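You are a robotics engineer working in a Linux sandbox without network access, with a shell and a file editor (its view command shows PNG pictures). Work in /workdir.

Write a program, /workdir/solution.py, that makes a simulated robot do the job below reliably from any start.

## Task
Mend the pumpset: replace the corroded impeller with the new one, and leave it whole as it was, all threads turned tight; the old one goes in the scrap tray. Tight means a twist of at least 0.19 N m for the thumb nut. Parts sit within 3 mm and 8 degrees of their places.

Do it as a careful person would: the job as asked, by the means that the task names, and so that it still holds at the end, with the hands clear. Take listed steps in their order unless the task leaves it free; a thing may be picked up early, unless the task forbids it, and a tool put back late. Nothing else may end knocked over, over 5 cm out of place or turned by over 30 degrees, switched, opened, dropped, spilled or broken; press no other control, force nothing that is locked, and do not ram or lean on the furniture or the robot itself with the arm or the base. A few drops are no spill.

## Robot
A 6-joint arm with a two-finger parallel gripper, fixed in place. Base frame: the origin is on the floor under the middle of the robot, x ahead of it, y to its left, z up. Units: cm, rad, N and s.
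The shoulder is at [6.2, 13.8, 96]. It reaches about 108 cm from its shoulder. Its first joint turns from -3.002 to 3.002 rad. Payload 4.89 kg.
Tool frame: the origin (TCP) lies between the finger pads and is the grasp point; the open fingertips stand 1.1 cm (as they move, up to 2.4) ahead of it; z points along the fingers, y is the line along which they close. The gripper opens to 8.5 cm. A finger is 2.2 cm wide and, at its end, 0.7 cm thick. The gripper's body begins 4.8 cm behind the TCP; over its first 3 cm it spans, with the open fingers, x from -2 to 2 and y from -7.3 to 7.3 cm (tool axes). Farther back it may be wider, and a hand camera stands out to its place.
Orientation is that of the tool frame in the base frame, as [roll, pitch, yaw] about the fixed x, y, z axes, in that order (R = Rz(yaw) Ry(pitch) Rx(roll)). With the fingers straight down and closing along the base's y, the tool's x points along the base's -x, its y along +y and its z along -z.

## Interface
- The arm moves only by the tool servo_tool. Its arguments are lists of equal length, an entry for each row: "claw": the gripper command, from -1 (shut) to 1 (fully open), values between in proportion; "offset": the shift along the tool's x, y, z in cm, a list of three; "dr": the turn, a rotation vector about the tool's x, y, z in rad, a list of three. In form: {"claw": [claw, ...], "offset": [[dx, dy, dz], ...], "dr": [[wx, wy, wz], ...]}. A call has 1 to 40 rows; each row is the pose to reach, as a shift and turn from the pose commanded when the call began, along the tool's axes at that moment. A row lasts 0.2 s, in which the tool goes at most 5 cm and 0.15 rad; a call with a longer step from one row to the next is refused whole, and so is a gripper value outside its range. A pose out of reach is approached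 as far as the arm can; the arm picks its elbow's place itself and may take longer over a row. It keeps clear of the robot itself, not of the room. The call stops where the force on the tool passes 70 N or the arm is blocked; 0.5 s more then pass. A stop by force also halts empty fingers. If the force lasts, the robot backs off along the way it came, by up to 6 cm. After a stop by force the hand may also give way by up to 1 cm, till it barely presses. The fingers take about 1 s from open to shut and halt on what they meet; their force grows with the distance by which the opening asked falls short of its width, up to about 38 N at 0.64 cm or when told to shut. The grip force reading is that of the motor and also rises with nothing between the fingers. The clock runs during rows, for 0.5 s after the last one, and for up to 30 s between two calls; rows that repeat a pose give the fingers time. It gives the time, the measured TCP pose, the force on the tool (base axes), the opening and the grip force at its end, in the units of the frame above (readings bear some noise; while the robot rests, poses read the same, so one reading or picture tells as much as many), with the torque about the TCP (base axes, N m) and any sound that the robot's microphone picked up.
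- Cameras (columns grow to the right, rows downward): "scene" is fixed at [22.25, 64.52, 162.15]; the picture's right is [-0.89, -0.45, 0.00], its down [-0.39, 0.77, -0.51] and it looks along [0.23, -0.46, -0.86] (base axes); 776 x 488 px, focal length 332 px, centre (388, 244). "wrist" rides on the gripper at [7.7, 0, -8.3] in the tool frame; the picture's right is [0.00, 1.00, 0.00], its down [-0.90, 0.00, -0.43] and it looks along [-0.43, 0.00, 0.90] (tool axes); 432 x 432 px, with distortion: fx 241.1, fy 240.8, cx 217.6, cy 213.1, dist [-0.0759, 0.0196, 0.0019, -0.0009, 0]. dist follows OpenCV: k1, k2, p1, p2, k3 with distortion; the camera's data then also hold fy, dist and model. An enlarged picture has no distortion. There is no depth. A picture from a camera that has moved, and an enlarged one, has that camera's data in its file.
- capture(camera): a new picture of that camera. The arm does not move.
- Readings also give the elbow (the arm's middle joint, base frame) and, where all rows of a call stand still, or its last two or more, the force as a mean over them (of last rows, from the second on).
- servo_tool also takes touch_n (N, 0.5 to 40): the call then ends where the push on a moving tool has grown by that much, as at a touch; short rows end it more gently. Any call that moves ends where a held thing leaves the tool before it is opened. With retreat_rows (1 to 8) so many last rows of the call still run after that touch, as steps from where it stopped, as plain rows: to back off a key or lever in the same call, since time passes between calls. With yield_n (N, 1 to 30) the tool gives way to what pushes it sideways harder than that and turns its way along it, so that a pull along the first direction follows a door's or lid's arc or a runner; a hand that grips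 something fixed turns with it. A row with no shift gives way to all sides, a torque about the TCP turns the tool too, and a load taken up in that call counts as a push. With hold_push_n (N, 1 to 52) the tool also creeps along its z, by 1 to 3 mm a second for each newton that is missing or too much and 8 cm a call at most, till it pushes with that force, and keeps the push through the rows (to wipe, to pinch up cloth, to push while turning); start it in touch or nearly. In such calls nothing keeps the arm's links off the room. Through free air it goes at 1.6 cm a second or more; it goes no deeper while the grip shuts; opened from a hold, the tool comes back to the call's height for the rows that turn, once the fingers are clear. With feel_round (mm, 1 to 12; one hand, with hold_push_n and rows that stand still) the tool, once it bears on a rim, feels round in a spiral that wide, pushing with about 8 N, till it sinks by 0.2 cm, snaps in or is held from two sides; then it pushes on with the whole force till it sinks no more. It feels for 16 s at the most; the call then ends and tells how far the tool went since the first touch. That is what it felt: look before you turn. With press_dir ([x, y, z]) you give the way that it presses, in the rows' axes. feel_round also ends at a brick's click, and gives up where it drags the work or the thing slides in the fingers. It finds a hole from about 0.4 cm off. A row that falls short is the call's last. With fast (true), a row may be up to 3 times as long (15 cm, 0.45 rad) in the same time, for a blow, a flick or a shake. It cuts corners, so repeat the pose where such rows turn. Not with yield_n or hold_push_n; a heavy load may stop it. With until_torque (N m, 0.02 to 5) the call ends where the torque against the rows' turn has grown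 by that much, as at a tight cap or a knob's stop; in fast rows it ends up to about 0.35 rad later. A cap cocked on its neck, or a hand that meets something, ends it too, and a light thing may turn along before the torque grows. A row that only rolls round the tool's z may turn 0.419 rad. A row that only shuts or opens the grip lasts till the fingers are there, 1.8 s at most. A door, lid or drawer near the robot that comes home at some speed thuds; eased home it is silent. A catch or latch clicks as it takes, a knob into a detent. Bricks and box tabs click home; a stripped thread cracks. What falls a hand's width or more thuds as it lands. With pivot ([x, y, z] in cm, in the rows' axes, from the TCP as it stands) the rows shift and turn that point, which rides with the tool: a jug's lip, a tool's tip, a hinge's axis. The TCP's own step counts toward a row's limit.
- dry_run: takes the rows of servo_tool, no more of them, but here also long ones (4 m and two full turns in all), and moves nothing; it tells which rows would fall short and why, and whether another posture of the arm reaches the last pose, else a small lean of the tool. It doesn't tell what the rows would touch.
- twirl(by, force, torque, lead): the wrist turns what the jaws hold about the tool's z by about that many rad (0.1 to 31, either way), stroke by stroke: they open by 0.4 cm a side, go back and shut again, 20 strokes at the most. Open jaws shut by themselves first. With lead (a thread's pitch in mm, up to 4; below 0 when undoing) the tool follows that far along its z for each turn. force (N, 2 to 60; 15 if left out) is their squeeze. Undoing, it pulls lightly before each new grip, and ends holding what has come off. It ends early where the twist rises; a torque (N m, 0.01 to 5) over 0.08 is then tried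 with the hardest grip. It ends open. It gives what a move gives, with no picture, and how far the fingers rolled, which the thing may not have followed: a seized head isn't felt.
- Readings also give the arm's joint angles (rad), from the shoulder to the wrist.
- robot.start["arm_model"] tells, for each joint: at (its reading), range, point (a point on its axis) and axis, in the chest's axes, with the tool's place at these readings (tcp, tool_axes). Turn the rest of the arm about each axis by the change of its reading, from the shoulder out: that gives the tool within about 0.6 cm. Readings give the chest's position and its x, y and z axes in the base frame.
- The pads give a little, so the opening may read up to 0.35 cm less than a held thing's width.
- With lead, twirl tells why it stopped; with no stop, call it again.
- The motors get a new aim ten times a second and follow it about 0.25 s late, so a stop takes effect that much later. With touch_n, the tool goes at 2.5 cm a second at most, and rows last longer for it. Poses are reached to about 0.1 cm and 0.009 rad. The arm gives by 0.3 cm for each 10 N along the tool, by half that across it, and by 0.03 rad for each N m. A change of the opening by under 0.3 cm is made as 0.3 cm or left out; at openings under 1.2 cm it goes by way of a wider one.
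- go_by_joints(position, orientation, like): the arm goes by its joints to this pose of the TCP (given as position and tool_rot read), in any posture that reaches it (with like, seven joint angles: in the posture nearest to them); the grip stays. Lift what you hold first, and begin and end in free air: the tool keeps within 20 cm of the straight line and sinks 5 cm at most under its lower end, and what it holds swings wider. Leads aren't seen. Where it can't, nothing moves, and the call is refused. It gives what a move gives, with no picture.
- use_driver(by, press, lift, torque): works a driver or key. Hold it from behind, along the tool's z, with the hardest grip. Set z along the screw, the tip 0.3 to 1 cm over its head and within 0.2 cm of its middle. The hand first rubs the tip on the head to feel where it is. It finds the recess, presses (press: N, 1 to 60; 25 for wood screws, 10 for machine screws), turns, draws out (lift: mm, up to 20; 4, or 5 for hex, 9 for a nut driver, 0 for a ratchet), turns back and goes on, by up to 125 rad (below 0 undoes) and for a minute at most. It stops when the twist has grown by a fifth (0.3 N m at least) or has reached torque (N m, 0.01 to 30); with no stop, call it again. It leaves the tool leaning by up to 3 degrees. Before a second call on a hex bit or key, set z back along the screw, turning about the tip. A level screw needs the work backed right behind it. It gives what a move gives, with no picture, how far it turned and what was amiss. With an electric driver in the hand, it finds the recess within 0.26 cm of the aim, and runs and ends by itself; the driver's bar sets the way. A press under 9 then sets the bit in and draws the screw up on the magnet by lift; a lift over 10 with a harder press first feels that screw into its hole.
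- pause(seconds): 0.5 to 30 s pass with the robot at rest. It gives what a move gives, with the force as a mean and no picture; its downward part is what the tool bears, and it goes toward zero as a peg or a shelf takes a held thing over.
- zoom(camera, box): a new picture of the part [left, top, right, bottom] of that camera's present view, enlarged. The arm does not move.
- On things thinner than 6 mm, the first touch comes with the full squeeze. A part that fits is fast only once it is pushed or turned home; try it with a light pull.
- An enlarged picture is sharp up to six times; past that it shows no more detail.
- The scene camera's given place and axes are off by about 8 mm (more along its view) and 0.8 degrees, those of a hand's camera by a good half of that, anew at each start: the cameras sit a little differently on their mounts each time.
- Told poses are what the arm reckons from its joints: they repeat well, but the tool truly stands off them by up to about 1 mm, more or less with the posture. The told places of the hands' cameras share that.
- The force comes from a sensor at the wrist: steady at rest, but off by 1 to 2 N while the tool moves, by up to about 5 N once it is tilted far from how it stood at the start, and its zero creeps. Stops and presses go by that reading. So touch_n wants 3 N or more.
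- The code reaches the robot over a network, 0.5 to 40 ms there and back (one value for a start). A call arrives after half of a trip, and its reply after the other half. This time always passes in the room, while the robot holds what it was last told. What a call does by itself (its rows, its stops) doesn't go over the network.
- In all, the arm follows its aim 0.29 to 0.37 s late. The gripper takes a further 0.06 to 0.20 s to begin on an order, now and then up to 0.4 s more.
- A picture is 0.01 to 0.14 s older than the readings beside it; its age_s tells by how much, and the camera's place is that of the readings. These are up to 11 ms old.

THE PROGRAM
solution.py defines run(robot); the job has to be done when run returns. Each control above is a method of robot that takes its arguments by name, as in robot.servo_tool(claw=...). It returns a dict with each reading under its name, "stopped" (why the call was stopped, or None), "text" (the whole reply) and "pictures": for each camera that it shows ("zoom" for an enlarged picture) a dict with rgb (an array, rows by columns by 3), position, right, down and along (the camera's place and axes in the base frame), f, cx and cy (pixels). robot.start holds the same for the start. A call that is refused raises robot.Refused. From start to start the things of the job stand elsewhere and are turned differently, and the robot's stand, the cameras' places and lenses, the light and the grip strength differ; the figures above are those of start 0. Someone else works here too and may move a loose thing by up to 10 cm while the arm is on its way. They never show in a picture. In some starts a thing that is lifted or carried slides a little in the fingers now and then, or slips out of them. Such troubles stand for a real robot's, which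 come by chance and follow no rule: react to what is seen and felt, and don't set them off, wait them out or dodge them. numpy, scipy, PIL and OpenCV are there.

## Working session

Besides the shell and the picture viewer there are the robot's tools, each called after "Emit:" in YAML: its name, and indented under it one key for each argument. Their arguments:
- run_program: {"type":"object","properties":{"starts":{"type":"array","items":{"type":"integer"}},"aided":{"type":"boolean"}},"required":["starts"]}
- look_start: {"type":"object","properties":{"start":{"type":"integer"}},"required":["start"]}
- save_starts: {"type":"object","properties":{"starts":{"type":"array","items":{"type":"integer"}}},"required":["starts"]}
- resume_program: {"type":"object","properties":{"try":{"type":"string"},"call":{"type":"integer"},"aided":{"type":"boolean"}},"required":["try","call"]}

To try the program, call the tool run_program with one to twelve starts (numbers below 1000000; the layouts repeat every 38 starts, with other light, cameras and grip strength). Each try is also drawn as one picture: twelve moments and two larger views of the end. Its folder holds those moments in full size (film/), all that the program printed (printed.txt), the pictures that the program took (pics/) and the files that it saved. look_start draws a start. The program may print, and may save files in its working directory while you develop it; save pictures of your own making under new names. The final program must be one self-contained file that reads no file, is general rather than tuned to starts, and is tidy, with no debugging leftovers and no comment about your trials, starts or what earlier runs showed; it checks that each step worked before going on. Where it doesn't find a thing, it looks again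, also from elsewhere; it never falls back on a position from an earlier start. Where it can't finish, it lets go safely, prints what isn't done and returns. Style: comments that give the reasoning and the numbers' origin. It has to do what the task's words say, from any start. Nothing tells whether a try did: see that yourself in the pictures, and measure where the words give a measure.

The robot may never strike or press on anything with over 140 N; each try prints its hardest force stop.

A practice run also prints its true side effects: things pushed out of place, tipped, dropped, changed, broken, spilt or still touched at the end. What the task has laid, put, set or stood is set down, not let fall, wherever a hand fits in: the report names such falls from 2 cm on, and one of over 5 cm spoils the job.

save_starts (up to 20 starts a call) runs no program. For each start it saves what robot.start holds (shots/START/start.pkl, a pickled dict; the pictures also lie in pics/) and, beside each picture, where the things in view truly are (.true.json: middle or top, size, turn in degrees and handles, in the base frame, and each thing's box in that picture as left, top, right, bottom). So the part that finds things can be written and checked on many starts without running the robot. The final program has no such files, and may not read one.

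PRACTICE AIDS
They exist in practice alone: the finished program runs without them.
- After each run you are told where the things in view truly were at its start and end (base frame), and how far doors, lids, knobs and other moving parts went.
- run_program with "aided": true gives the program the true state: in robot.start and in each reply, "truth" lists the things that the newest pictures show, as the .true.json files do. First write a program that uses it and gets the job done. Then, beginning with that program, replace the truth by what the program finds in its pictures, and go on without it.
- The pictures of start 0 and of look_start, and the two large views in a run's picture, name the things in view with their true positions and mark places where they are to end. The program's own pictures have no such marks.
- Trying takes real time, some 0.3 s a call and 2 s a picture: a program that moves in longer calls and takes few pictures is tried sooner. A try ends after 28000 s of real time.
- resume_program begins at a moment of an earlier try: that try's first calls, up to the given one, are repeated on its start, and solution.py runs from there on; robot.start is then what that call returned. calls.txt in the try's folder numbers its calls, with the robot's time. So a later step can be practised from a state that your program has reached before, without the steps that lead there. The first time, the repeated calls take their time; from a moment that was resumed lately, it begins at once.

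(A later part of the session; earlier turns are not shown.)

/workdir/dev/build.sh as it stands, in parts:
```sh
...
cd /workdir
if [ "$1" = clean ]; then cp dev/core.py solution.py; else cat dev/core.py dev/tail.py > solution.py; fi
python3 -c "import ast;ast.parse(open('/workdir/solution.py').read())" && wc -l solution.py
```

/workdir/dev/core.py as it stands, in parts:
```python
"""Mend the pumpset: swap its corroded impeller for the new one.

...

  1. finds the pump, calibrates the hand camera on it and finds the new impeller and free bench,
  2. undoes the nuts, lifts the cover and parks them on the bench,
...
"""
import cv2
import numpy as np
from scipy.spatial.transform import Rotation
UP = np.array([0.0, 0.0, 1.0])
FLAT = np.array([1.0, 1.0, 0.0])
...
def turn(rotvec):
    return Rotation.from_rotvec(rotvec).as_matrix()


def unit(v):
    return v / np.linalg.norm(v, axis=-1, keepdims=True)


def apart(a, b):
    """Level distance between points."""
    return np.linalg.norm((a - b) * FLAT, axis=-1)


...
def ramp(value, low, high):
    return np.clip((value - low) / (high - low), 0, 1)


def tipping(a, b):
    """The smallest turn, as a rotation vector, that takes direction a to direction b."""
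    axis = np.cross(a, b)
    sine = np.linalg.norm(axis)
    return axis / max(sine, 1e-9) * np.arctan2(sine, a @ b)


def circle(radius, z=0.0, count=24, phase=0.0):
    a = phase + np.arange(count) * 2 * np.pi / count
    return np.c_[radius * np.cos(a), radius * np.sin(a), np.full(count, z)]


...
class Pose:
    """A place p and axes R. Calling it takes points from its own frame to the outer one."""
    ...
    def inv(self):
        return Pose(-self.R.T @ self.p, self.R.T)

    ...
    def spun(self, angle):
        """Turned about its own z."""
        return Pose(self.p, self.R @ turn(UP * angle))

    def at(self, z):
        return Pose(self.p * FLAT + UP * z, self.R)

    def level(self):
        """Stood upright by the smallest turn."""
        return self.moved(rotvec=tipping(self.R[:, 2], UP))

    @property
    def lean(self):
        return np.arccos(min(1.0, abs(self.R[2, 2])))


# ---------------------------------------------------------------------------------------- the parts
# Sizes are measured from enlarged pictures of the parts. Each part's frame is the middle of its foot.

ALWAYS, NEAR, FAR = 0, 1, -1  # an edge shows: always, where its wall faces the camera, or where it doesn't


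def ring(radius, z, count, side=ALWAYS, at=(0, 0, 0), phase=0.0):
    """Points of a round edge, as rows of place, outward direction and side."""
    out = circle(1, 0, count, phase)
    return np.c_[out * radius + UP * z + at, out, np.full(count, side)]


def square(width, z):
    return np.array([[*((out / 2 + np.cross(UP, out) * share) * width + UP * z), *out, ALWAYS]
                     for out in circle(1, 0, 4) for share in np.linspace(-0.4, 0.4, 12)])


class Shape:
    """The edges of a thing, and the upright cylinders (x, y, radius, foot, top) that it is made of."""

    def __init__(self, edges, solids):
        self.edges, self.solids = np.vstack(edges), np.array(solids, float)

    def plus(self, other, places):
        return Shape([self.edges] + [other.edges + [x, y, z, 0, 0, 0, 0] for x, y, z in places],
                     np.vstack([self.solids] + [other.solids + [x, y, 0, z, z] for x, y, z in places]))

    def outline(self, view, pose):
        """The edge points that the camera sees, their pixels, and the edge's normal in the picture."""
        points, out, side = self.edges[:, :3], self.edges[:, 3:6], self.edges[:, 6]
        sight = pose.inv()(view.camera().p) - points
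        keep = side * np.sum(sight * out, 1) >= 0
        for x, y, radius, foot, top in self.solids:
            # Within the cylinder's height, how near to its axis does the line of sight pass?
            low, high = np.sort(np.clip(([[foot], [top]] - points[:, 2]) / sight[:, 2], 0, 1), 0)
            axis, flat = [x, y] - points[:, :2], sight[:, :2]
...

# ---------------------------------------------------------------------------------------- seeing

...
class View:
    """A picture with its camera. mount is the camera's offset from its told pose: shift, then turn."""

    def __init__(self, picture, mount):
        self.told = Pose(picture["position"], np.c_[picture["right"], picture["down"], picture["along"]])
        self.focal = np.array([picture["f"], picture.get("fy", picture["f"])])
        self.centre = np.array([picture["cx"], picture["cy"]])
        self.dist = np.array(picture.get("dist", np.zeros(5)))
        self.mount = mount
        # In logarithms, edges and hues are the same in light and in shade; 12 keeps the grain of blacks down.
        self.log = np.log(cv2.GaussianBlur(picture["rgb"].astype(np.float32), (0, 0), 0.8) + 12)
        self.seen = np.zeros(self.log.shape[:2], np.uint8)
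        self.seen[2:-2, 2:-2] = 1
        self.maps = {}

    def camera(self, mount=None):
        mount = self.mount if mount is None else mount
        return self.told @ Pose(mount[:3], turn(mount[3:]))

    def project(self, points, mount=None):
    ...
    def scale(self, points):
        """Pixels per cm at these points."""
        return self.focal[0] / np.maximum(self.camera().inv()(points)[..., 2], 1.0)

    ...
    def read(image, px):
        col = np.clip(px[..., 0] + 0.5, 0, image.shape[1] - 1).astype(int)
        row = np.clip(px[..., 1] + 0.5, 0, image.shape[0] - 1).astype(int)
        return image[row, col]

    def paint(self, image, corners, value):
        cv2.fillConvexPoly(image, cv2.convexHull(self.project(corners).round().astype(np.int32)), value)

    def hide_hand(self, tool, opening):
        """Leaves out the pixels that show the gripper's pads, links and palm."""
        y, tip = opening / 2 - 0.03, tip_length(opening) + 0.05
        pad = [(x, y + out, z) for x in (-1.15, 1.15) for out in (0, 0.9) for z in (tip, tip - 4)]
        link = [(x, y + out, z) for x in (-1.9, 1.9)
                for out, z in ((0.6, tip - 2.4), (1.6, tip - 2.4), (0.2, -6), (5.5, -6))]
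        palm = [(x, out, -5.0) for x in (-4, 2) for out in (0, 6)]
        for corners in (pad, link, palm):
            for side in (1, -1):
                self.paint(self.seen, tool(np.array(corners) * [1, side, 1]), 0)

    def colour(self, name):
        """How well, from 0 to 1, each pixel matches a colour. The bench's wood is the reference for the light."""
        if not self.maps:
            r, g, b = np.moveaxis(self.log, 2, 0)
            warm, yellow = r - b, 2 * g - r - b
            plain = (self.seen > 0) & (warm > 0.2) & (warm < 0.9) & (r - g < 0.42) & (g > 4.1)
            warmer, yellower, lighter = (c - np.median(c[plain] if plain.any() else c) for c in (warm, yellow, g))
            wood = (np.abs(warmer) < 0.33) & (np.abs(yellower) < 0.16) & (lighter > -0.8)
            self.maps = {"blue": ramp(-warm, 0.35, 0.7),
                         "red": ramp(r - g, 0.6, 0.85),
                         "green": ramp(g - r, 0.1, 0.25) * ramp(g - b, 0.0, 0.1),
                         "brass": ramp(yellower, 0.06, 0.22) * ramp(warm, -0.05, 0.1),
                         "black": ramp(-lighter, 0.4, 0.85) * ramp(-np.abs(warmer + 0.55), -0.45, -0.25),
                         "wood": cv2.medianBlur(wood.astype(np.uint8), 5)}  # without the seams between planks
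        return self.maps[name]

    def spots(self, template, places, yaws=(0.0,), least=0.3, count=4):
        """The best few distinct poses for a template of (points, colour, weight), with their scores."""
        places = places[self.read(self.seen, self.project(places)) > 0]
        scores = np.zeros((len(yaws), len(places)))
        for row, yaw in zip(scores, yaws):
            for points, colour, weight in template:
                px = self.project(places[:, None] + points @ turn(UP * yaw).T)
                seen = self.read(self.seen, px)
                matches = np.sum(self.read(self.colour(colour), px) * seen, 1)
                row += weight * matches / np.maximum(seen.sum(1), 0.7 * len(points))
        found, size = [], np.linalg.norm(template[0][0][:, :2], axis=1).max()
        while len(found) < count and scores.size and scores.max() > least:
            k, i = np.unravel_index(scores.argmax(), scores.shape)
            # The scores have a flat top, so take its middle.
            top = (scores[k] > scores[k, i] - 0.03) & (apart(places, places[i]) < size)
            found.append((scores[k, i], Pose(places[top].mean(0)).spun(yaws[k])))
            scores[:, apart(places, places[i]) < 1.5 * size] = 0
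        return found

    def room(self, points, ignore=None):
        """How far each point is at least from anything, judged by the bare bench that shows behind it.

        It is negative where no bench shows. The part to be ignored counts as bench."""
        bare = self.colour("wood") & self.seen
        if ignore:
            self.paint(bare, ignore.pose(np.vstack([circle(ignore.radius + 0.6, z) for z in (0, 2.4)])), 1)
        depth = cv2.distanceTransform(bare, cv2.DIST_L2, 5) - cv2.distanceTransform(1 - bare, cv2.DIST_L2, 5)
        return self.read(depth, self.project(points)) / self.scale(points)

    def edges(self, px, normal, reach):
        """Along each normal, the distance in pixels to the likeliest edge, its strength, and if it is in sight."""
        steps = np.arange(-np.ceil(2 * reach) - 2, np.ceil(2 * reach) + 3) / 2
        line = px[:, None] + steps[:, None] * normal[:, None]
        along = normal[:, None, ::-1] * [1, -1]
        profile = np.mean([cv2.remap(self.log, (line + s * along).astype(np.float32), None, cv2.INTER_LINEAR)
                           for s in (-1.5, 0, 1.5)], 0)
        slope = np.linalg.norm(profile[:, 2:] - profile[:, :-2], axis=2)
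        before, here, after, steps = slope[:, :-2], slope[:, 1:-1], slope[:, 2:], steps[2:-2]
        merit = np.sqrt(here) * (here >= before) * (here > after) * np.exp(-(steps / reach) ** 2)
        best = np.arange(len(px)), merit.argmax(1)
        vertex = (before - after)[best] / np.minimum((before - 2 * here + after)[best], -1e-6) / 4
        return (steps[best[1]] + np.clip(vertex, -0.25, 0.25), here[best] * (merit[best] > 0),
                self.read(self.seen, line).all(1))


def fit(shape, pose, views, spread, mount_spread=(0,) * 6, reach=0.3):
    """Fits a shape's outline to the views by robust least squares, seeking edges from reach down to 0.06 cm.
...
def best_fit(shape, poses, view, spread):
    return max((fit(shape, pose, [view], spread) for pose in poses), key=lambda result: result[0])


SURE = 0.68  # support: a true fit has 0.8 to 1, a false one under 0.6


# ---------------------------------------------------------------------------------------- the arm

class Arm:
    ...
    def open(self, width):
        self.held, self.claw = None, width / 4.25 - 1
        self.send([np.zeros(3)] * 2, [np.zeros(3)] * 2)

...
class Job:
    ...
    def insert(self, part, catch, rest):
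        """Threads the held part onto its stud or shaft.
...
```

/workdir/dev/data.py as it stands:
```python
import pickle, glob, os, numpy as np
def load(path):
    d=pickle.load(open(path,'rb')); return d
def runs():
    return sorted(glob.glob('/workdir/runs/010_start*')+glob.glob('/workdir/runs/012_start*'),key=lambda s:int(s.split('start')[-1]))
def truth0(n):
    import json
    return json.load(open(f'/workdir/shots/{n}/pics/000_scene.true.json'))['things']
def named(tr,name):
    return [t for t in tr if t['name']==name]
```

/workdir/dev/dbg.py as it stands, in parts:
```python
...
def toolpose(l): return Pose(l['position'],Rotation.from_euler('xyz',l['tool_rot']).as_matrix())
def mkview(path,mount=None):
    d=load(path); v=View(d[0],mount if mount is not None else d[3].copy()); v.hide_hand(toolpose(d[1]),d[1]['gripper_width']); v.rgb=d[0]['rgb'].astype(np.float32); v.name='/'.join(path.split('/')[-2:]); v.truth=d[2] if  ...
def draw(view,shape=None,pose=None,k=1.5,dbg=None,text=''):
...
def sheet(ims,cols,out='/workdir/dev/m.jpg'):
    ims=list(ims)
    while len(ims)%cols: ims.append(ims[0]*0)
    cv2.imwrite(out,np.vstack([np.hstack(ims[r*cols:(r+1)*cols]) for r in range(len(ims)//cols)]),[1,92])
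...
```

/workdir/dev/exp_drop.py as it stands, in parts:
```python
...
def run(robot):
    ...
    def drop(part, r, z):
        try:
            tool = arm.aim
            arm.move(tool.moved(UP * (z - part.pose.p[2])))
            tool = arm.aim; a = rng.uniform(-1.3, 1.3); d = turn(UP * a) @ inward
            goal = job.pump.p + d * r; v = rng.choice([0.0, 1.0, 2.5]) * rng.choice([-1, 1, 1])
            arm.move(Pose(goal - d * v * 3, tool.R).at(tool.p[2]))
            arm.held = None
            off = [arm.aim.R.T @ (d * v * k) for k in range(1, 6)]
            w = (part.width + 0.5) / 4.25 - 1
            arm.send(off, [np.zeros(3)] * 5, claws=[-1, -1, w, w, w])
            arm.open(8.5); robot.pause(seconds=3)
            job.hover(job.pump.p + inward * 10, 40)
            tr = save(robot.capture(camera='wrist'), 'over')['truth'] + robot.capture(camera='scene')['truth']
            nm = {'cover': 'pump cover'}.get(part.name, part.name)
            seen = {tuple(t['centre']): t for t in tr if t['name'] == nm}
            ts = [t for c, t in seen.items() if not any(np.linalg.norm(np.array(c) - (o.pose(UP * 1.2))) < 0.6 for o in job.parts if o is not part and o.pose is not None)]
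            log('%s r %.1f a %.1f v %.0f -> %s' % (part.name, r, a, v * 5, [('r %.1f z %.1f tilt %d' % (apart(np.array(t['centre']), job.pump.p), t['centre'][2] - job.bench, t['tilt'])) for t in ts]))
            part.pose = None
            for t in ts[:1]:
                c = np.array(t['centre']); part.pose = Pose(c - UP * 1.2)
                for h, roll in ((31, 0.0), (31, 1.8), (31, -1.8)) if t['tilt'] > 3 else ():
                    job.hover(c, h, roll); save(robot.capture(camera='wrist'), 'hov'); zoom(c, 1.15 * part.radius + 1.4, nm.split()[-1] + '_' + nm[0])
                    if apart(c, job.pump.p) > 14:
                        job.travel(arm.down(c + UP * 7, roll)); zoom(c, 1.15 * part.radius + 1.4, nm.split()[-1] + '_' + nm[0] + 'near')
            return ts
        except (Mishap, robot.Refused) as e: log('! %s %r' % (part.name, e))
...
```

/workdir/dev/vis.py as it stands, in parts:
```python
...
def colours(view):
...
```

View /workdir/dev/m.jpg

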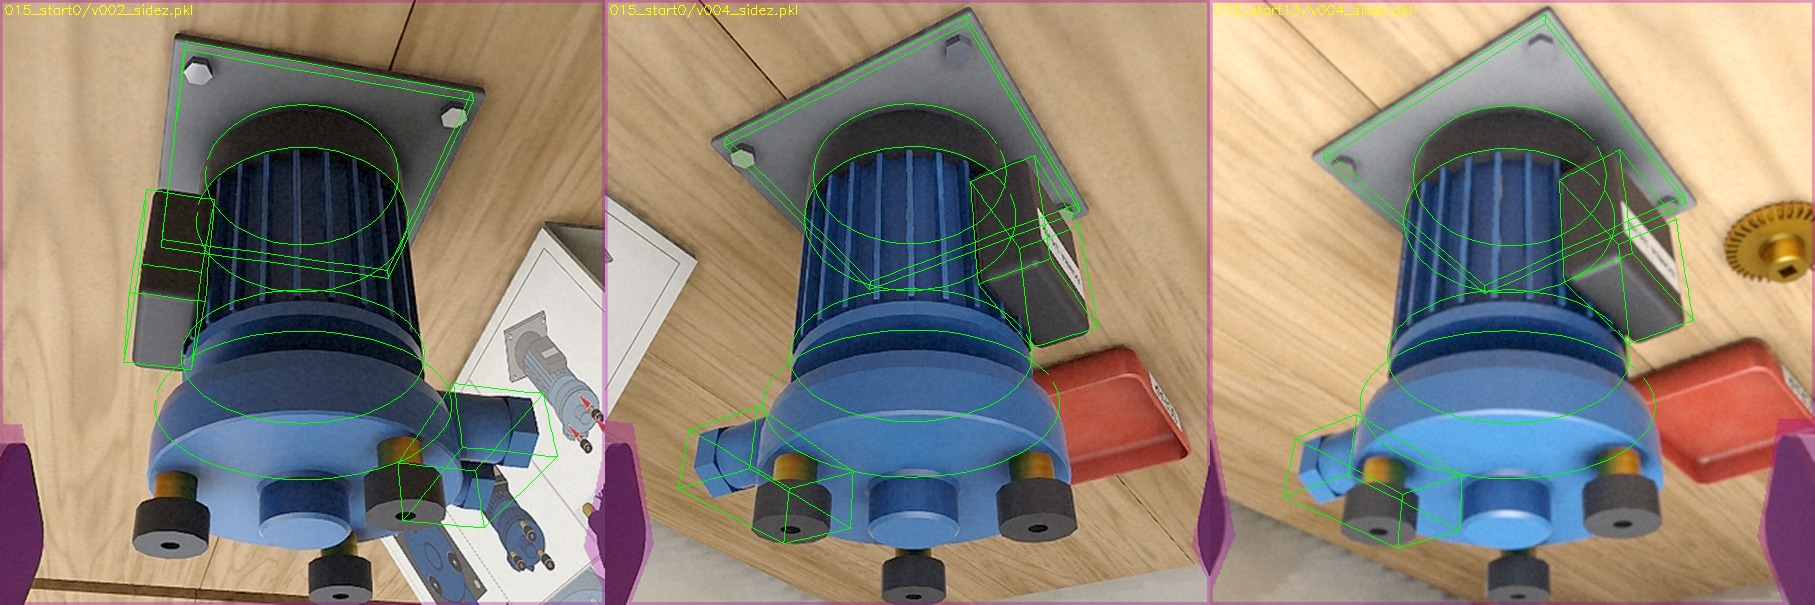

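```bash
cd /workdir; cat > dev/col2.py <<'E'
import sys; sys.path.insert(0,'dev')
from dbg import *
import glob
for run in sorted(glob.glob('runs/01[345]_start*')):
    A=[];W=[];L=[]
    for f in sorted(glob.glob(run+'/v*.pkl')):
        d=load(f)
        if 'dist' not in d[0] or not d[2] or len(A)>12: continue
        ts=[t for t in d[2] if t['name']=='thumb nut' and t['tilt']<3 and 74<t['centre'][2]<76]
        if not ts: continue
        v=mkview(f); r,g,b=np.moveaxis(v.log,2,0); warm,yellow=r-b,2*g-r-b
        plain=(v.seen>0)&(warm>0.2)&(warm<0.9)&(r-g<0.42)&(g>4.1)
        ref=np.array([np.median(c[plain]) for c in (warm,yellow,g)])
        F=np.dstack([warm,yellow,g])
        for t in ts:
            c=np.array(t['centre']); px=v.project(c+circle(0.8,1.2,8))
            if not v.read(v.seen,px).all(): continue
            loc=np.median(v.read(F,v.project(c+circle(3.5,-1.2,16))),0)
            a=np.median(v.read(F,px),0)
            if a[2]>loc[2]-0.1: continue
            A.append(a); W.append(ref); L.append(loc)
    if A:
        A,W,L=map(np.array,(A,W,L)); print(run[5:],len(A),'nut',np.median(A,0),'wood',np.median(W,0),'dwarm',np.percentile((A-W)[:,0],[5,95]).round(2),'dg',np.percentile((A-W)[:,2],[5,95]).round(2),'loc',np.percentile((A-L)[:,2],[5,95]).round(2))
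E
python3 dev/col2.py
```

```text
013_start0 13 nut [ 0.021 -0.038  4.061] wood [0.578 0.121 4.804] dwarm [-0.63 -0.53] dg [-0.97 -0.3 ] loc [-0.9  -0.43]
013_start11 15 nut [ 0.027 -0.04   4.143] wood [0.553 0.109 4.916] dwarm [-0.55 -0.51] dg [-0.98 -0.42] loc [-0.84 -0.47]
014_start1 15 nut [ 0.179 -0.008  4.135] wood [0.718 0.146 4.829] dwarm [-0.55 -0.49] dg [-0.88 -0.45] loc [-0.76 -0.43]
014_start15 13 nut [ 0.095 -0.009  4.407] wood [0.589 0.129 5.184] dwarm [-0.5  -0.37] dg [-0.91 -0.62] loc [-0.8  -0.56]
014_start19 14 nut [-0.013 -0.009  4.613] wood [0.552 0.116 4.846] dwarm [-0.59 -0.41] dg [-0.39 -0.17] loc [-0.58 -0.33]
014_start20 13 nut [ 0.165 -0.061  4.204] wood [0.698 0.106 4.965] dwarm [-0.62 -0.43] dg [-0.97 -0.24] loc [-0.88 -0.38]
014_start22 7 nut [0.002 0.041 4.543] wood [0.575 0.175 4.845] dwarm [-0.6  -0.56] dg [-0.38 -0.28] loc [-0.43 -0.38]
014_start29 15 nut [0.161 0.041 4.292] wood [0.66 0.17 5.08] dwarm [-0.65 -0.41] dg [-1.04 -0.05] loc [-0.91 -0.33]
014_start3 13 nut [0.039 0.006 4.574] wood [0.526 0.13  5.217] dwarm [-0.52 -0.47] dg [-0.74 -0.48] loc [-0.67 -0.47]
014_start32 14 nut [-0.112  0.031  4.571] wood [0.502 0.169 4.81 ] dwarm [-0.65 -0.51] dg [-0.73 -0.11] loc [-0.61 -0.39]
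014_start36 15 nut [ 0.121 -0.027  4.504] wood [0.618 0.114 5.064] dwarm [-0.51 -0.45] dg [-0.8  -0.41] loc [-0.74 -0.35]
014_start6 13 nut [-0.031  0.008  4.304] wood [0.535 0.138 4.934] dwarm [-0.65 -0.51] dg [-0.89 -0.23] loc [-0.9  -0.46]
014_start8 14 nut [ 0.011 -0.022  4.32 ] wood [0.593 0.129 4.94 ] dwarm [-0.66 -0.54] dg [-0.89 -0.3 ] loc [-0.81 -0.46]
014_start9 15 nut [-0.115  0.021  4.805] wood [0.37  0.112 5.224] dwarm [-0.53 -0.44] dg [-0.72 -0.15] loc [-0.62 -0.29]
015_start14 8 nut [-0.043  0.001  4.615] wood [0.463 0.114 5.179] dwarm [-0.65 -0.43] dg [-0.64 -0.25] loc [-0.6  -0.24]
```

```bash
cd /workdir/runs; for s in 1 15 29 20 36; do echo == $s; awk '/> tighten/{f=1; printf "\n  "} f && /rows/{match($0,/M \[[^]]*\]/); m=substr($0,RSTART,RLENGTH); n=split(m,a,", "); match($0,/ w [0-9.]* j6 [-0-9.]*/); split(substr($0,RSTART,RLENGTH),b," "); if (b[2]<3) printf "%s@%s/%s ", substr(a[3],1,length(a[3])-1), b[4], b[2]}' 014_start$s/log.txt; echo; grep until_torque 014_start$s/log.txt | grep 'stopped' | sed 's/.*M /M /' | cut -c1-90; grep -A3 "touch_n': 32" 014_start$s/log.txt | grep '#' | sed 's/M \[[^]]*\]//' | cut -c1-150; done
```

```text
== 1

  -0.06@-1.01/2.56 0.25@-0.77/2.56 0.13@-0.70/2.56 -0.02@-0.55/2.52 0.3@-0.31/2.4 
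  -0.07@-1.01/2.52 0.07@-0.76/2.4 0.23@-0.58/2.4 0.36@-0.50/2.4 
  -0.05@-1.00/2.4 0.12@-0.76/2.4 0.28@-0.62/2.4 0.32@-0.58/2.4 
M [-0.01, 0.19, -0.14] w 2.56 j6 -2.58 stopped in row 4: the torque grew by the amount ask
M [-0.1, 0.11, -0.1] w 2.4 j6 2.35 stopped in row 39: the torque grew by the amount asked;
M [-0.06, 0.09, -0.11] w 2.56 j6 2.61 stopped in row 40: the torque grew by the amount ask
 494.2    #220 rows 31 {'touch_n': 32} p [58.59, 20.0, 92.4] F [-6.1, -0.5, 28.9]  w 2.16 j6 0.64  
 496.3    #221 rows 2  p [58.59, 20.0, 92.4] F [0.7, 0.6, 0.7]  w 3.12 j6 0.64  
 498.0    #222 rows 5  p [58.5, 19.95, 93.69] F [0.0, 1.0, -0.2]  w 3.12 j6 0.63  
== 15

  0.03@-1.01/2.55 0.13@-0.78/2.55 0.31@-0.62/2.55 0.19@-0.58/2.55 0.08@-0.46/2.55 0.01@-0.26/2.44 0.46@-0.02/2.39 
  0.01@-1.00/2.55 0.15@-0.77/2.55 -0.06@-0.61/2.53 0.16@-0.37/2.39 0.42@-0.23/2.39 
  0.0@-1.01/2.55 0.24@-0.76/2.55 0.13@-0.68/2.55 0.0@-0.51/2.53 0.23@-0.27/2.39 0.45@-0.17/2.39 
M [-0.01, -0.27, -0.11] w 2.39 j6 2.56 stopped in row 40: the torque grew by the amount as
M [-0.03, -0.03, -0.09] w 2.44 j6 2.57 stopped in row 40: the torque grew by the amount as
M [0.05, 0.0, -0.06] w 2.44 j6 2.61 stopped in row 40: the torque grew by the amount asked
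 443.4    #195 rows 34 {'touch_n': 32} p [55.59, 62.67, 92.53] F [-1.3, -1.9, 23.8]  w 2.16 j6 0.08  
 445.5    #196 rows 2  p [55.6, 62.67, 92.53] F [0.1, -0.5, 0.4]  w 3.08 j6 0.08  
 447.1    #197 rows 5  p [55.54, 62.64, 93.74] F [0.8, 0.2, -0.3]  w 3.08 j6 0.08  
== 29

  0.08@-1.01/2.55 0.18@-0.83/2.55 0.33@-0.72/2.55 
  0.06@-1.01/2.55 0.23@-0.81/2.55 0.28@-0.74/2.55 0.15@-0.70/2.55 0.19@-0.56/2.55 0.11@-0.45/2.52 0.26@-0.29/2.41 0.16@-0.24/2.41 0.38@-0.11/2.41 
  0.0@-1.00/2.55 -0.04@-0.76/2.48 0.27@-0.52/2.41 0.39@-0.45/2.41 
M [0.22, 0.08, -0.14] w 2.41 j6 2.59 stopped in row 40: the torque grew by the amount aske
M [0.06, -0.22, -0.14] w 2.41 j6 2.53 stopped in row 40: the torque grew by the amount ask
M [-0.07, 0.07, -0.11] w 2.48 j6 2.56 stopped in row 40: the torque grew by the amount ask
 448.4    #201 rows 31 {'touch_n': 32} p [66.2, 44.95, 92.39] F [-3.9, -2.4, 23.2]  w 2.15 j6 -0.44  
 450.4    #202 rows 2  p [66.2, 44.95, 92.38] F [0.4, -0.3, -0.9]  w 3.07 j6 -0.44  
 452.1    #203 rows 5  p [66.14, 44.94, 93.73] F [0.5, 0.3, -0.6]  w 3.07 j6 -0.43  
== 20

  0.02@-1.01/2.57 0.16@-0.77/2.57 0.09@-0.60/2.47 0.39@-0.40/2.4 
  -0.04@-1.00/2.4 0.19@-0.77/2.4 0.4@-0.63/2.4 
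  0.06@-1.01/2.57 0.16@-0.79/2.52 0.06@-0.63/2.45 0.38@-0.41/2.4 
M [0.0, 0.1, -0.19] w 2.45 j6 2.56 stopped in row 40: the torque grew by the amount asked;
M [-0.1, -0.06, -0.1] w 2.57 j6 2.58 stopped in row 40: the torque grew by the amount aske
M [0.02, 0.13, -0.21] w 2.4 j6 2.52 stopped in row 40: the torque grew by the amount asked
 474.3    #208 rows 31 {'touch_n': 32} p [66.09, 44.96, 92.43] F [-1.4, 0.4, 24.5]  w 2.16 j6 -0.90  
 477.1    #209 rows 2  p [66.09, 44.96, 92.43] F [0.2, 0.4, 1.2]  w 3.12 j6 -0.90  
 478.9    #210 rows 5  p [66.06, 44.94, 93.7] F [1.0, 0.4, 0.0]  w 3.12 j6 -0.90  
== 36

  0.08@-1.01/2.52 0.2@-0.82/2.52 0.3@-0.72/2.52 0.18@-0.68/2.52 0.39@-0.56/2.52 
  0.0@-1.01/2.56 0.19@-0.76/2.56 0.14@-0.65/2.56 0.15@-0.49/2.56 0.09@-0.34/2.56 0.07@-0.14/2.48 0.44@0.05/2.4 
  0.0@-1.01/2.56 0.19@-0.76/2.56 0.16@-0.64/2.56 0.14@-0.50/2.56 0.07@-0.34/2.52 0.16@-0.14/2.4 0.26@-0.00/2.4 0.39@0.07/2.4 
M [-0.13, 0.33, -0.09] w 2.56 j6 2.53 stopped in row 40: the torque grew by the amount ask
M [-0.1, 0.41, -0.1] w 2.48 j6 2.55 stopped in row 40: the torque grew by the amount asked
M [-0.12, 0.08, -0.06] w 2.44 j6 2.51 stopped in row 40: the torque grew by the amount ask
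 453.2    #195 rows 31 {'touch_n': 32} p [55.58, 62.58, 92.46] F [-2.5, -2.7, 22.8]  w 2.16 j6 -0.23  
 455.3    #196 rows 2  p [55.58, 62.59, 92.46] F [0.7, -0.3, -0.2]  w 3.08 j6 -0.23  
 457.0    #197 rows 5  p [55.58, 62.6, 93.68] F [0.8, -0.4, -0.7]  w 3.12 j6 -0.23  
```

```bash
cd /workdir; python3 - <<'E'
src=open('dev/core.py').read()
def between(a,b): 
    i=src.index(a); return i, src.index(b,i)
# ---------------- geometry tail + parts
i,j=between('    @property\n    def lean(self):','# ---------------------------------------------------------------------------------------- seeing')
src=src[:i]+'''    @property
    def lean(self):
        """The angle between its z and the plumb line, whichever way up."""
        return np.arccos(min(1.0, abs(self.R[2, 2])))


# A solid is a row (x, y, radius, foot, top, half length, half width): an upright cylinder or box.

def cylinder(radius, foot, top, at=(0, 0)):
    return [at[0], at[1], radius, foot, top, 0, 0]


def box(half_x, half_y, foot, top, at=(0, 0)):
    return [at[0], at[1], 0, foot, top, half_x, half_y]


def corners(solid):
    x, y, radius, foot, top, half_x, half_y = solid
    out = circle(1, phase=0.01)
    return np.vstack([out * radius + np.sign(out) * [half_x, half_y, 0] + [x, y, z] for z in (foot, top)])


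def gaps(points, solids):
    """The distance from each point to the nearest of the solids."""
    beyond = np.maximum(np.abs(points[:, None, :2] - solids[:, :2]) - solids[:, 5:], 0)
    out = np.linalg.norm(beyond, axis=2) - solids[:, 2]
    over = np.maximum(points[:, 2:] - solids[:, 4], solids[:, 3] - points[:, 2:])
    return np.where((out > 0) & (over > 0), np.hypot(out, over), np.maximum(out, over)).min(1)


# ---------------------------------------------------------------------------------------- the things
# Sizes are measured from enlarged pictures. A part's frame is the middle of its foot; the pump's is the
# middle of the flange that the cover lies on, with x toward the stud over the terminal box.

STUDS = circle(4.7, 0, 3)
PLATE_TOP, BOSS_TOP = 0.7, 2.35  # of the cover
STUD_TOP = 1.9                   # over the flange
FLANGE = 16.2                    # over the bench
PITCH = 0.1                      # of the studs' right-hand thread
THREAD = 0.62                    # a nut rises this far before it is off: 6.2 turns
SHAFT_TOP = 2.0                  # over the impeller's seat; the fit is tight over the last 1.3
TRAY = np.array([7.0, 5.5, 0.0])  # half its outer length and width
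TRAY_FLOOR, TRAY_RIM = 0.4, 2.5
TALL = 27.0                      # the tallest thing on the bench is a standing leaflet

# Motor, casing (its top a little low, as the fingers reach into its mouth), terminal box, ports and studs.
PUMP = np.array([cylinder(5.0, -FLANGE, -2.2), cylinder(5.8, -2.4, -0.2), box(1.4, 2.5, -11, -5.4, (5.7, 0)),
                 box(1.8, 3.4, -2.5, 0, (-6.7, 0)), *[cylinder(0.3, 0, STUD_TOP, stud) for stud in STUDS]])
# The base plate and its four bolts.
BASE = np.array([box(7, 7, -FLANGE, 0.6 - FLANGE),
                 *[cylinder(0.6, -FLANGE, 1.0 - FLANGE, bolt) for bolt in circle(8.2, 0, 4, np.pi / 4)]])
# Floor and walls, from the floor's top.
TRAY_SOLIDS = np.array([box(*TRAY[:2], -TRAY_FLOOR, -0.1),
                        *[box(0.3, TRAY[1], 0, TRAY_RIM - TRAY_FLOOR, (s * (TRAY[0] - 0.3), 0)) for s in (1, -1)],
                        *[box(TRAY[0], 0.3, 0, TRAY_RIM - TRAY_FLOOR, (0, s * (TRAY[1] - 0.3))) for s in (1, -1)]])

# An edge shows: always, where its wall faces the camera, where it doesn't, or where the sight grazes it.
ALWAYS, NEAR, FAR, GRAZED = 0, 1, -1, 2


def ring(radius, z, count, side=ALWAYS, at=(0, 0, 0), phase=0.0):
    """Points of a round edge, as rows of place, outward direction and side."""
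    out = circle(1, 0, count, phase)
    return np.c_[out * radius + UP * z + at, out, np.full(count, side)]


def flanks(radius, foot, top):
    return np.vstack([ring(radius, z, 72, GRAZED) for z in np.linspace(foot + 0.2, top - 0.2, 5)])


def square(width, z):
    return np.array([[*((out / 2 + np.cross(UP, out) * share) * width + UP * z), *out, ALWAYS]
                     for out in circle(1, 0, 4) for share in np.linspace(-0.4, 0.4, 12)])


class Shape:
    """The edges of a thing as seen from above and from beneath, and the cylinders that can hide them."""

    def __init__(self, solids, above, beneath=None):
        self.solids, self.above, self.beneath = np.array(solids, float), np.vstack(above), np.vstack(beneath or above)

    def plus(self, other, places):
        return Shape(np.vstack([self.solids] + [other.solids + [x, y, 0, z, z, 0, 0] for x, y, z in places]),
                     [self.above] + [other.above + [x, y, z, 0, 0, 0, 0] for x, y, z in places])

    def outline(self, view, pose):
        """The edge points that the camera sees, their pixels, and the edge's normal in the picture."""
        eye = pose.inv()(view.camera().p)
        edges = self.above if eye[2] > 0 else self.beneath
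        facing = np.sum(unit((eye - edges[:, :3]) * FLAT) * edges[:, 3:6], 1)
        edges = edges[np.where(edges[:, 6] == GRAZED, np.abs(facing) < np.pi / 72, edges[:, 6] * facing >= 0)]
        for x, y, radius, foot, top, _, _ in self.solids:
            # Within the cylinder's height, how near to its axis does the line of sight pass?
            sight = eye - edges[:, :3]
            low, high = np.sort(np.clip(([[foot], [top]] - edges[:, 2]) / sight[:, 2], 0, 1), 0)
            axis, flat = [x, y] - edges[:, :2], sight[:, :2]
            nearest = np.clip(np.sum(axis * flat, 1) / (np.sum(flat * flat, 1) + 1e-9), low, high)
            miss = np.linalg.norm(axis - nearest[:, None] * flat, axis=1)
            edges = edges[(high - low < 1e-3) | (miss > radius - 0.05)]
        points, tangent = edges[:, :3], np.where(edges[:, 6:] == GRAZED, UP, np.cross(UP, edges[:, 3:6]))
        px = view.project(pose(points))
        along = unit(view.project(pose(points + 0.01 * tangent)) - px)
        return points, px, along[:, ::-1] * [1, -1]


class Part:
    """A loose part, and where it is believed to be. Each kind tells:

    shape  its edges
    core   points inside it that show its colour from every side
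    body   its solids
    holds  where the fingers can take it, the proper knob first: (height, width, lowest the fingertips may go)
    folds  it looks and fits the same after 1 / folds of a turn
    seeds  how many tries within that turn a fit needs to lock onto its holes or vanes"""

    def __init__(self, name, colour):
        self.name, self.colour = name, colour
        self.hull = np.vstack([corners(solid) for solid in self.body])
        self.radius, self.width = self.body[:, 2].max(), self.holds[0][1]
        self.pose = self.seat = None
        self.grip = None  # its pose in the tool's frame while it is held

    def stands(self, pose):
        """The poses in which the part lies just as in this one, least turned from its present one first."""
        poses = [pose.spun(2 * np.pi * k / self.folds) for k in range(self.folds)]
        return poses if self.pose is None else sorted(poses, key=lambda p: -p.R[:, 0] @ self.pose.R[:, 0])

    def resting(self, R, point):
        """The pose with axes R in which it touches the level of point, its middle right over that."""
        return Pose(point * FLAT - MIDDLE @ R.T * FLAT + UP * (point[2] - np.min(self.hull @ R[2])), R)

    def bottom(self):
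        return self.pose(self.hull)[:, 2].min()


MIDDLE = 1.2 * UP  # all three kinds are 2.4 high


class Nut(Part):
    """A black twelve-sided knob on a brass collar."""
    shape = Shape([cylinder(1.26, 1.2, 2.4), cylinder(0.75, 0, 1.2)],
                  [ring(1.27, 2.4, 36), ring(1.26, 1.2, 36), ring(0.3, 2.4, 20), ring(0.75, 0, 24), ring(0.3, 0, 20),
                   flanks(1.26, 1.2, 2.4), flanks(0.75, 0, 1.2)])
    core, body = circle(1.0, 1.8), shape.solids
    holds, folds, seeds = [(1.8, 2.5, None)], 12, 1


class Cover(Part):
    """A plate with three holes and a boss, which is hollow from beneath."""
    bare = Shape([cylinder(5.7, 0, 0.57), cylinder(1.67, 1.0, 2.2)],
                 [ring(5.79, 0.57, 96, FAR), ring(1.5, BOSS_TOP, 32), ring(1.67, 1.0, 32, NEAR)])
    shape = Shape(bare.solids,
                  [bare.above, ring(5.68, PLATE_TOP, 96, NEAR), *[ring(0.34, PLATE_TOP, 24, at=s) for s in STUDS]],
                  [ring(5.79, 0, 96), ring(1.25, 0, 32), *[ring(0.34, 0, 24, at=s) for s in STUDS]])
    core, body = circle(2.3, 0.35), np.array([cylinder(5.8, 0, PLATE_TOP), cylinder(1.67, 0, BOSS_TOP)])
    holds, folds, seeds = [(1.7, 3.3, 1.05)], 3, 24


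class Impeller(Part):
    """A disc with 36 vanes, a hub and a square bore."""
    shape = Shape([cylinder(2.3, 0, 0.8), cylinder(1.1, 1.0, 2.3)],
                  [square(0.86, 2.4), ring(1.0, 2.4, 32), ring(1.1, 1.0, 32, NEAR), ring(1.25, 0.8, 32, NEAR),
                   ring(2.35, 0.8, 36, phase=np.pi / 36), ring(2.95, 0.8, 36)],
                  [square(0.86, 0), ring(2.35, 0, 36, phase=np.pi / 36), ring(2.95, 0, 36)])
    core, body = circle(1.8, 0.4), np.array([cylinder(2.95, 0, 0.8), cylinder(1.1, 0, 2.4)])
    holds, folds, seeds = [(1.7, 2.2, 1.05), (0.4, 5.9, None)], 4, 18


CLOSED_PUMP = Cover.bare.plus(Nut.shape, STUDS + UP * PLATE_TOP)
# Every way that a round part can lie, about 15 degrees apart.
ATTITUDES = [turn(UP * heading) @ turn([0, tilt, 0]) for tilt in np.linspace(0, np.pi, 13)
             for heading in np.linspace(0, 2 * np.pi, max(1, round(20 * np.sin(tilt))), endpoint=False)]


'''+src[j:]

# ---------------- seeing
src=src.replace('''    """A picture with its camera. mount is the camera's offset from its told pose: shift, then turn."""

    def __init__(self, picture, mount):''','''    """A picture with its camera.

    mount is the camera's offset from its told pose: shift, then turn. wood is the bench's colour, which is
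    the reference for the light; an enlarged picture has to be told it."""

    def __init__(self, picture, mount, wood=None):''')
i,j=between('        self.maps = {}\n','    def camera(self')
src=src[:i]+'''        r, g, b = np.moveaxis(self.log, 2, 0)
        warm, yellow = r - b, 2 * g - r - b
        plain = (warm > 0.2) & (warm < 0.9) & (r - g < 0.42) & (g > 4.1)
        self.wood = wood or [np.median(c[plain] if plain.any() else c) for c in (warm, yellow, g)]
        warmer, yellower, lighter = warm - self.wood[0], yellow - self.wood[1], g - self.wood[2]
        like_wood = (np.abs(warmer) < 0.33) & (np.abs(yellower) < 0.16) & (lighter > -0.8)
        # How well, from 0 to 1, each pixel matches a colour. Black is glossy: its hue counts more than its shade.
        self.colours = {"blue": ramp(-warm, 0.35, 0.7),
                        "red": ramp(r - g, 0.5, 0.75),
                        "green": ramp(g - r, 0.1, 0.25) * ramp(g - b, 0.0, 0.1),
                        "brass": ramp(yellower, 0.06, 0.22) * ramp(warm, -0.05, 0.1),
                        "black": ramp(-lighter, -0.15, 0.1) * ramp(-np.abs(warmer + 0.55), -0.4, -0.22),
                        "wood": cv2.medianBlur(like_wood.astype(np.uint8), 5)}  # without the planks' seams

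'''+src[j:]
i,j=between('    def paint(self, image','    def hide_hand')
src=src[:i]+'''    def paint(self, image, points, value):
        if np.all(self.camera().inv()(points)[:, 2] > 1):
            cv2.fillConvexPoly(image, cv2.convexHull(self.project(points).round().astype(np.int32)), value)

    def without(self, hulls):
        """The same view with these things, given by their corners, left out."""
        view = copy.copy(self)
        view.seen = self.seen.copy()
        for points in hulls:
            view.paint(view.seen, points, 0)
        return view

'''+src[j:]
src=src.replace('''        for corners in (pad, link, palm):
            for side in (1, -1):
                self.paint(self.seen, tool(np.array(corners) * [1, side, 1]), 0)
''','''        for points in (pad, link, palm):
            for side in (1, -1):
                self.paint(self.seen, tool(np.array(points) * [1, side, 1]), 0)
''')
i,j=between('    def colour(self, name):','    def spots(')
src=src[:i]+'''    def share(self, colour, points):
        """How much of a set of points shows a colour. Some may be hidden, but not most."""
        px = self.project(points)
        seen = self.read(self.seen, px)
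        matches = np.sum(self.read(self.colours[colour], px) * seen, -1)
        return matches / np.maximum(seen.sum(-1), 0.7 * seen.shape[-1])

'''+src[j:]
i,j=between('        scores = np.zeros((len(yaws)','        found, size')
src=src[:i]+'''        scores = np.array([sum(weight * self.share(colour, places[:, None] + points @ turn(UP * yaw).T)
                               for points, colour, weight in template) for yaw in yaws])
'''+src[j:]
i,j=between('    def room(self, points','    def edges(self')
src=src[:i]+'''    def room(self, points, ignore=None):
        """How far each point is at least from anything, judged by the bench or tray that shows behind it.

        It is negative where neither shows. The part to be ignored counts as bench."""
        bare = self.colours["wood"] | (self.colours["red"] > 0.5)
        if ignore:
            self.paint(bare, ignore.pose(MIDDLE + (ignore.hull - MIDDLE) * (1 + 0.6 / ignore.radius)), 1)
        bare &= self.seen
        depth = cv2.distanceTransform(bare, cv2.DIST_L2, 5) - cv2.distanceTransform(1 - bare, cv2.DIST_L2, 5)
        px = self.project(points)
        return np.where(self.read(self.seen, px), self.read(depth, px) / self.scale(points), -99)

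'''+src[j:]
i,j=between('SURE = 0.68','# ---------------------------------------------------------------------------------------- the arm')
src=src[:i]+'''def rough_poses(part, view, point, reach):
    """Slides a part's outline, in every attitude, over the picture round a point of the surface under it.

    Returns the poses in which the most of it lies on edges that run its way and its core shows its colour."""
    shrink = min(1.0, 8 / view.scale(point))  # 8 pixels a cm: an attitude's step moves the outline by one or two
    log, colour, seen = (cv2.resize(image.astype(np.float32), None, fx=shrink, fy=shrink, interpolation=cv2.INTER_AREA)
                         for image in (view.log, view.colours[part.colour], view.seen))
    dx, dy = (cv2.Sobel(log, cv2.CV_32F, *order) / 4 for order in ((1, 0), (0, 1)))
    slope = np.sqrt(np.sum(dx * dx + dy * dy, 2)) + 1e-6
    layers = [ramp(slope, 0.03, 0.25) * (np.linalg.norm(dx * c + dy * s, axis=2) / slope) ** 4
              for c, s, _ in circle(1, 0, 16)[:8]]
    layers = [cv2.GaussianBlur(cv2.dilate(layer, np.ones((3, 3))), (0, 0), 0.7) for layer in layers] + [colour]
    n = int(reach * shrink * view.scale(point))
    layers = np.pad(np.array(layers, np.float32) * (seen > 0.99), ((0, 0), (n, n), (n, n)))
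    shifted = np.lib.stride_tricks.sliding_window_view(layers, (2 * n + 1, 2 * n + 1), (1, 2))

    def mean(layer, px):
        col, row = np.clip(px * shrink, 0, np.array(seen.shape[::-1]) - 1).astype(int).T
        return shifted[layer, row, col].mean(0)

    found, eye = [], view.camera()
    for R in ATTITUDES:
        pose = part.resting(R, point)
        _, px, normal = part.shape.outline(view, pose)
        way = np.round(np.arctan2(normal[:, 1], normal[:, 0]) * 8 / np.pi).astype(int) % 8
        scores = mean(way, px) + 0.3 * mean(8, view.project(pose(part.core)))
        shift = (np.array(np.unravel_index(scores.argmax(), scores.shape))[::-1] - n) / shrink
        # Swung about the camera, the part looks the same; then it goes along the sight back onto the surface.
        old = pose(MIDDLE) - eye.p
        new = eye.R @ np.append((view.project(pose(MIDDLE)) + shift - view.centre) / view.focal, 1)
        R = turn(tipping(old, new)) @ R
        middle = eye.p + new / new[2] * (part.resting(R, point)(MIDDLE)[2] - eye.p[2])
        found.append((scores.max(), Pose(middle - R @ MIDDLE, R)))
    return [pose for _, pose in sorted(found, key=lambda result: -result[0])[:12]]


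SURE = 0.7  # support: a true fit has 0.8 to 1


def recognise(part, view, guesses):
    """The pose near one of the guesses that fits the part best, or None if none fits it in outline and colour."""
    spread = [0.5, 0.5, 1.0, 0.12, 0.12, 0.12]
    fits = sorted((fit(part.shape, guess, [view], spread) for guess in guesses), key=lambda result: -result[0])
    spins = 2 * np.pi * np.arange(part.seeds) / part.seeds / part.folds
    support, pose = best_fit(part.shape, [pose.spun(spin) for _, pose in fits[:2] for spin in spins], view, spread)
    return part.stands(pose)[0] if support > SURE and view.share(part.colour, pose(part.core)) > 0.45 else None


'''+src[j:]
src=src.replace('import cv2\n','import copy\n\nimport cv2\n')
open('dev/core.py','w').write(src)
E
cat > dev/t_rec.py <<'E'
import sys; sys.path.insert(0,'dev')
from dbg import *
import core, glob, time
kinds={'nut_t':(Nut,'thumb nut','black'),'cover_p':(Cover,'pump cover','blue'),'impeller_c':(Impeller,'corroded impeller','green'),'impeller_n':(Impeller,'new impeller','brass')}
last=[0]; bf=core.best_fit
def bfl(*a): 
    r=bf(*a); last[0]=r; return r
core.best_fit=bfl
rng=np.random.default_rng(0); ims=[]
for run in sorted(glob.glob('runs/015_start*')):
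    wood=None
    for f in sorted(glob.glob(run+'/v*.pkl')):
        tag=f.split('/')[-1][5:-4]
        if tag in('hov','over'): wood=mkview(f).wood; continue
        k=tag.replace('near','')
        if k not in kinds or k not in sys.argv[1:]: continue
        cls,nm,col=kinds[k]; part=cls(nm,col); v=mkview(f,wood=wood)
        ts=[t for t in v.truth or [] if t['name']==nm]
        if not ts: continue
        t=min(ts,key=lambda t:np.linalg.norm(v.project(np.array(t['centre']))-216)); c=np.array(t['centre'])
        if c[2]<70 or np.linalg.norm(v.project(c)-216)>130: continue
        pt=c*FLAT+UP*(74.2 if c[2]<88 else 90.7)+rng.uniform(-.7,.7,3)*FLAT
        t0=time.time(); g=rough_poses(part,v,pt,1.5); t1=time.time(); p=recognise(part,v,g); s,q=last[0]
        tilt=np.degrees(np.arccos(q.R[2,2])); err=q(MIDDLE)-c
        bad=p is None or abs(tilt-t['tilt'])>5 or np.linalg.norm(err)>0.6
        print(f[5:-4].ljust(36),'s %.2f col %.2f tilt %3.0f/%3d'%(s,v.share(col,q(part.core)),tilt,t['tilt']),err.round(2),'%.1f %.1f'%(t1-t0,time.time()-t1),'BAD'*bool(bad))
        if bad: ims.append(draw(v,part.shape,q,1.0))
if ims: sheet(ims[:12],4)
E
sed -i 's/^def mkview(path,mount=None):/def mkview(path,mount=None,wood=None):/; s/v=View(d\[0\],mount if mount is not None else d\[3\].copy())/v=View(d[0],mount if mount is not None else d[3].copy(),wood)/' dev/dbg.py
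python3 dev/t_rec.py cover_p impeller_c impeller_n; python3 dev/t_rec.py nut_t > dev/o.txt; grep -c . dev/o.txt; grep BAD dev/o.txt; awk '{print $3}' dev/o.txt | sort -n | sed -n '1p;10p;20p;50p'; tail -3 dev/o.txt
```

```text
015_start12/v010_cover_p             s 0.99 col 0.94 tilt 180/180 [ 0.04 -0.08  0.09] 0.1 0.4 
015_start12/v011_cover_pnear         s 0.98 col 1.00 tilt 180/180 [ 0.02 -0.04  0.01] 0.1 0.4 
015_start12/v013_cover_p             s 1.00 col 0.44 tilt 180/180 [ 0.01 -0.03  0.11] 0.1 0.4 BAD
015_start12/v014_cover_pnear         s 0.96 col 0.59 tilt 180/180 [ 0.03 -0.06  0.02] 0.1 0.4 
015_start12/v016_cover_p             s 1.00 col 1.00 tilt 179/180 [ 0.12 -0.01  0.07] 0.1 0.4 
015_start12/v017_cover_pnear         s 0.98 col 1.00 tilt 180/180 [ 0.03 -0.05 -0.03] 0.1 0.4 
015_start12/v026_impeller_n          s 0.91 col 0.00 tilt   6/  6 [ 0.01 -0.07  0.2 ] 0.1 0.3 BAD
015_start12/v028_impeller_n          s 0.92 col 0.31 tilt   7/  6 [-0.02 -0.03  0.14] 0.1 0.3 BAD
015_start12/v030_impeller_n          s 0.95 col 0.92 tilt   6/  6 [ 0.05 -0.05  0.19] 0.1 0.3 
015_start14/v025_cover_p             s 1.00 col 1.00 tilt 179/180 [-0.14 -0.12  0.05] 0.1 0.4 
015_start14/v026_cover_pnear         s 0.97 col 1.00 tilt 180/180 [-0.05 -0.07 -0.02] 0.1 0.4 
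015_start14/v028_cover_p             s 0.99 col 0.52 tilt 180/180 [-0.12  0.04  0.05] 0.1 0.4 
015_start14/v029_cover_pnear         s 0.97 col 0.99 tilt 180/180 [-0.04 -0.07 -0.01] 0.1 0.5 
015_start14/v031_cover_p             s 1.00 col 0.97 tilt 179/180 [ 0.04 -0.12  0.04] 0.1 0.4 
015_start14/v032_cover_pnear         s 0.99 col 1.00 tilt 180/180 [-0.08 -0.07 -0.04] 0.1 0.5 
015_start14/v035_impeller_c          s 0.96 col 1.00 tilt  35/ 35 [-0.12 -0.02  0.03] 0.1 0.3 
015_start14/v037_impeller_c          s 0.97 col 1.00 tilt  35/ 35 [-0.08  0.    0.04] 0.1 0.4 
015_start14/v039_impeller_c          s 0.96 col 1.00 tilt  35/ 35 [-0.08 -0.03  0.04] 0.1 0.4 
015_start16/v034_cover_p             s 0.90 col 0.93 tilt  72/ 73 [-0.05  0.   -0.01] 0.1 0.4 
015_start16/v036_cover_p             s 0.50 col 0.66 tilt 105/ 73 [ 0.08 -0.48 -0.18] 0.1 0.4 BAD
015_start16/v038_cover_p             s 0.53 col 0.40 tilt  88/ 73 [ 1.35 -0.02  0.18] 0.1 0.4 BAD
015_start7/v034_cover_p              s 1.00 col 0.40 tilt 172/172 [-0.01  0.07  0.04] 0.1 0.4 BAD
015_start7/v035_cover_pnear          s 1.00 col 0.82 tilt 172/172 [-0.03 -0.   -0.02] 0.1 0.4 
015_start7/v037_cover_p              s 0.98 col 0.55 tilt 172/172 [-0.04  0.06 -0.03] 0.1 0.4 
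015_start7/v038_cover_pnear          s 0.98 col 0.92 tilt 172/172 [-0.03  0.01 -0.05] 0.1 0.4 
015_start7/v040_cover_p              s 0.99 col 0.51 tilt 172/172 [-0.01  0.08  0.03] 0.1 0.4 
015_start7/v041_cover_pnear          s 0.95 col 1.00 tilt 172/172 [-0.01  0.01 -0.03] 0.1 0.4 
015_start7/v044_impeller_c           s 0.99 col 1.00 tilt 139/139 [-0.07  0.03  0.03] 0.1 0.3 
015_start7/v045_impeller_cnear       s 1.00 col 1.00 tilt 139/139 [-0.11 -0.04  0.03] 0.1 0.3 
015_start7/v047_impeller_c           s 0.98 col 1.00 tilt 139/139 [-0.11 -0.02  0.07] 0.1 0.3 
015_start7/v048_impeller_cnear       s 1.00 col 1.00 tilt 139/139 [-0.1  -0.03  0.02] 0.1 0.3 
015_start7/v050_impeller_c           s 0.98 col 1.00 tilt 139/139 [-0.11  0.01  0.08] 0.1 0.3 
015_start7/v051_impeller_cnear       s 0.99 col 1.00 tilt 139/139 [-0.11 -0.07  0.06] 0.1 0.3 
98
015_start10/v011_nut_tnear           s 0.97 col 0.38 tilt 178/180 [-0.08 -0.01  0.03] 0.1 0.1 BAD
015_start14/v010_nut_t               s 0.99 col 0.71 tilt 180/180 [-0.22  0.14  0.57] 0.1 0.1 BAD
015_start7/v021_nut_t                s 0.37 col 0.00 tilt  95/ 67 [ 1.78  1.05 -0.28] 0.1 0.1 BAD
0.37
0.94
0.96
0.99
015_start7/v028_nut_tnear            s 1.00 col 0.65 tilt  90/ 90 [-0.06 -0.06  0.02] 0.1 0.1 
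015_start7/v030_nut_t                s 0.95 col 1.00 tilt  90/ 90 [-0.05  0.05 -0.14] 0.1 0.1 
015_start7/v031_nut_tnear            s 1.00 col 1.00 tilt  90/ 90 [-0.02 -0.07  0.05] 0.1 0.1 
```

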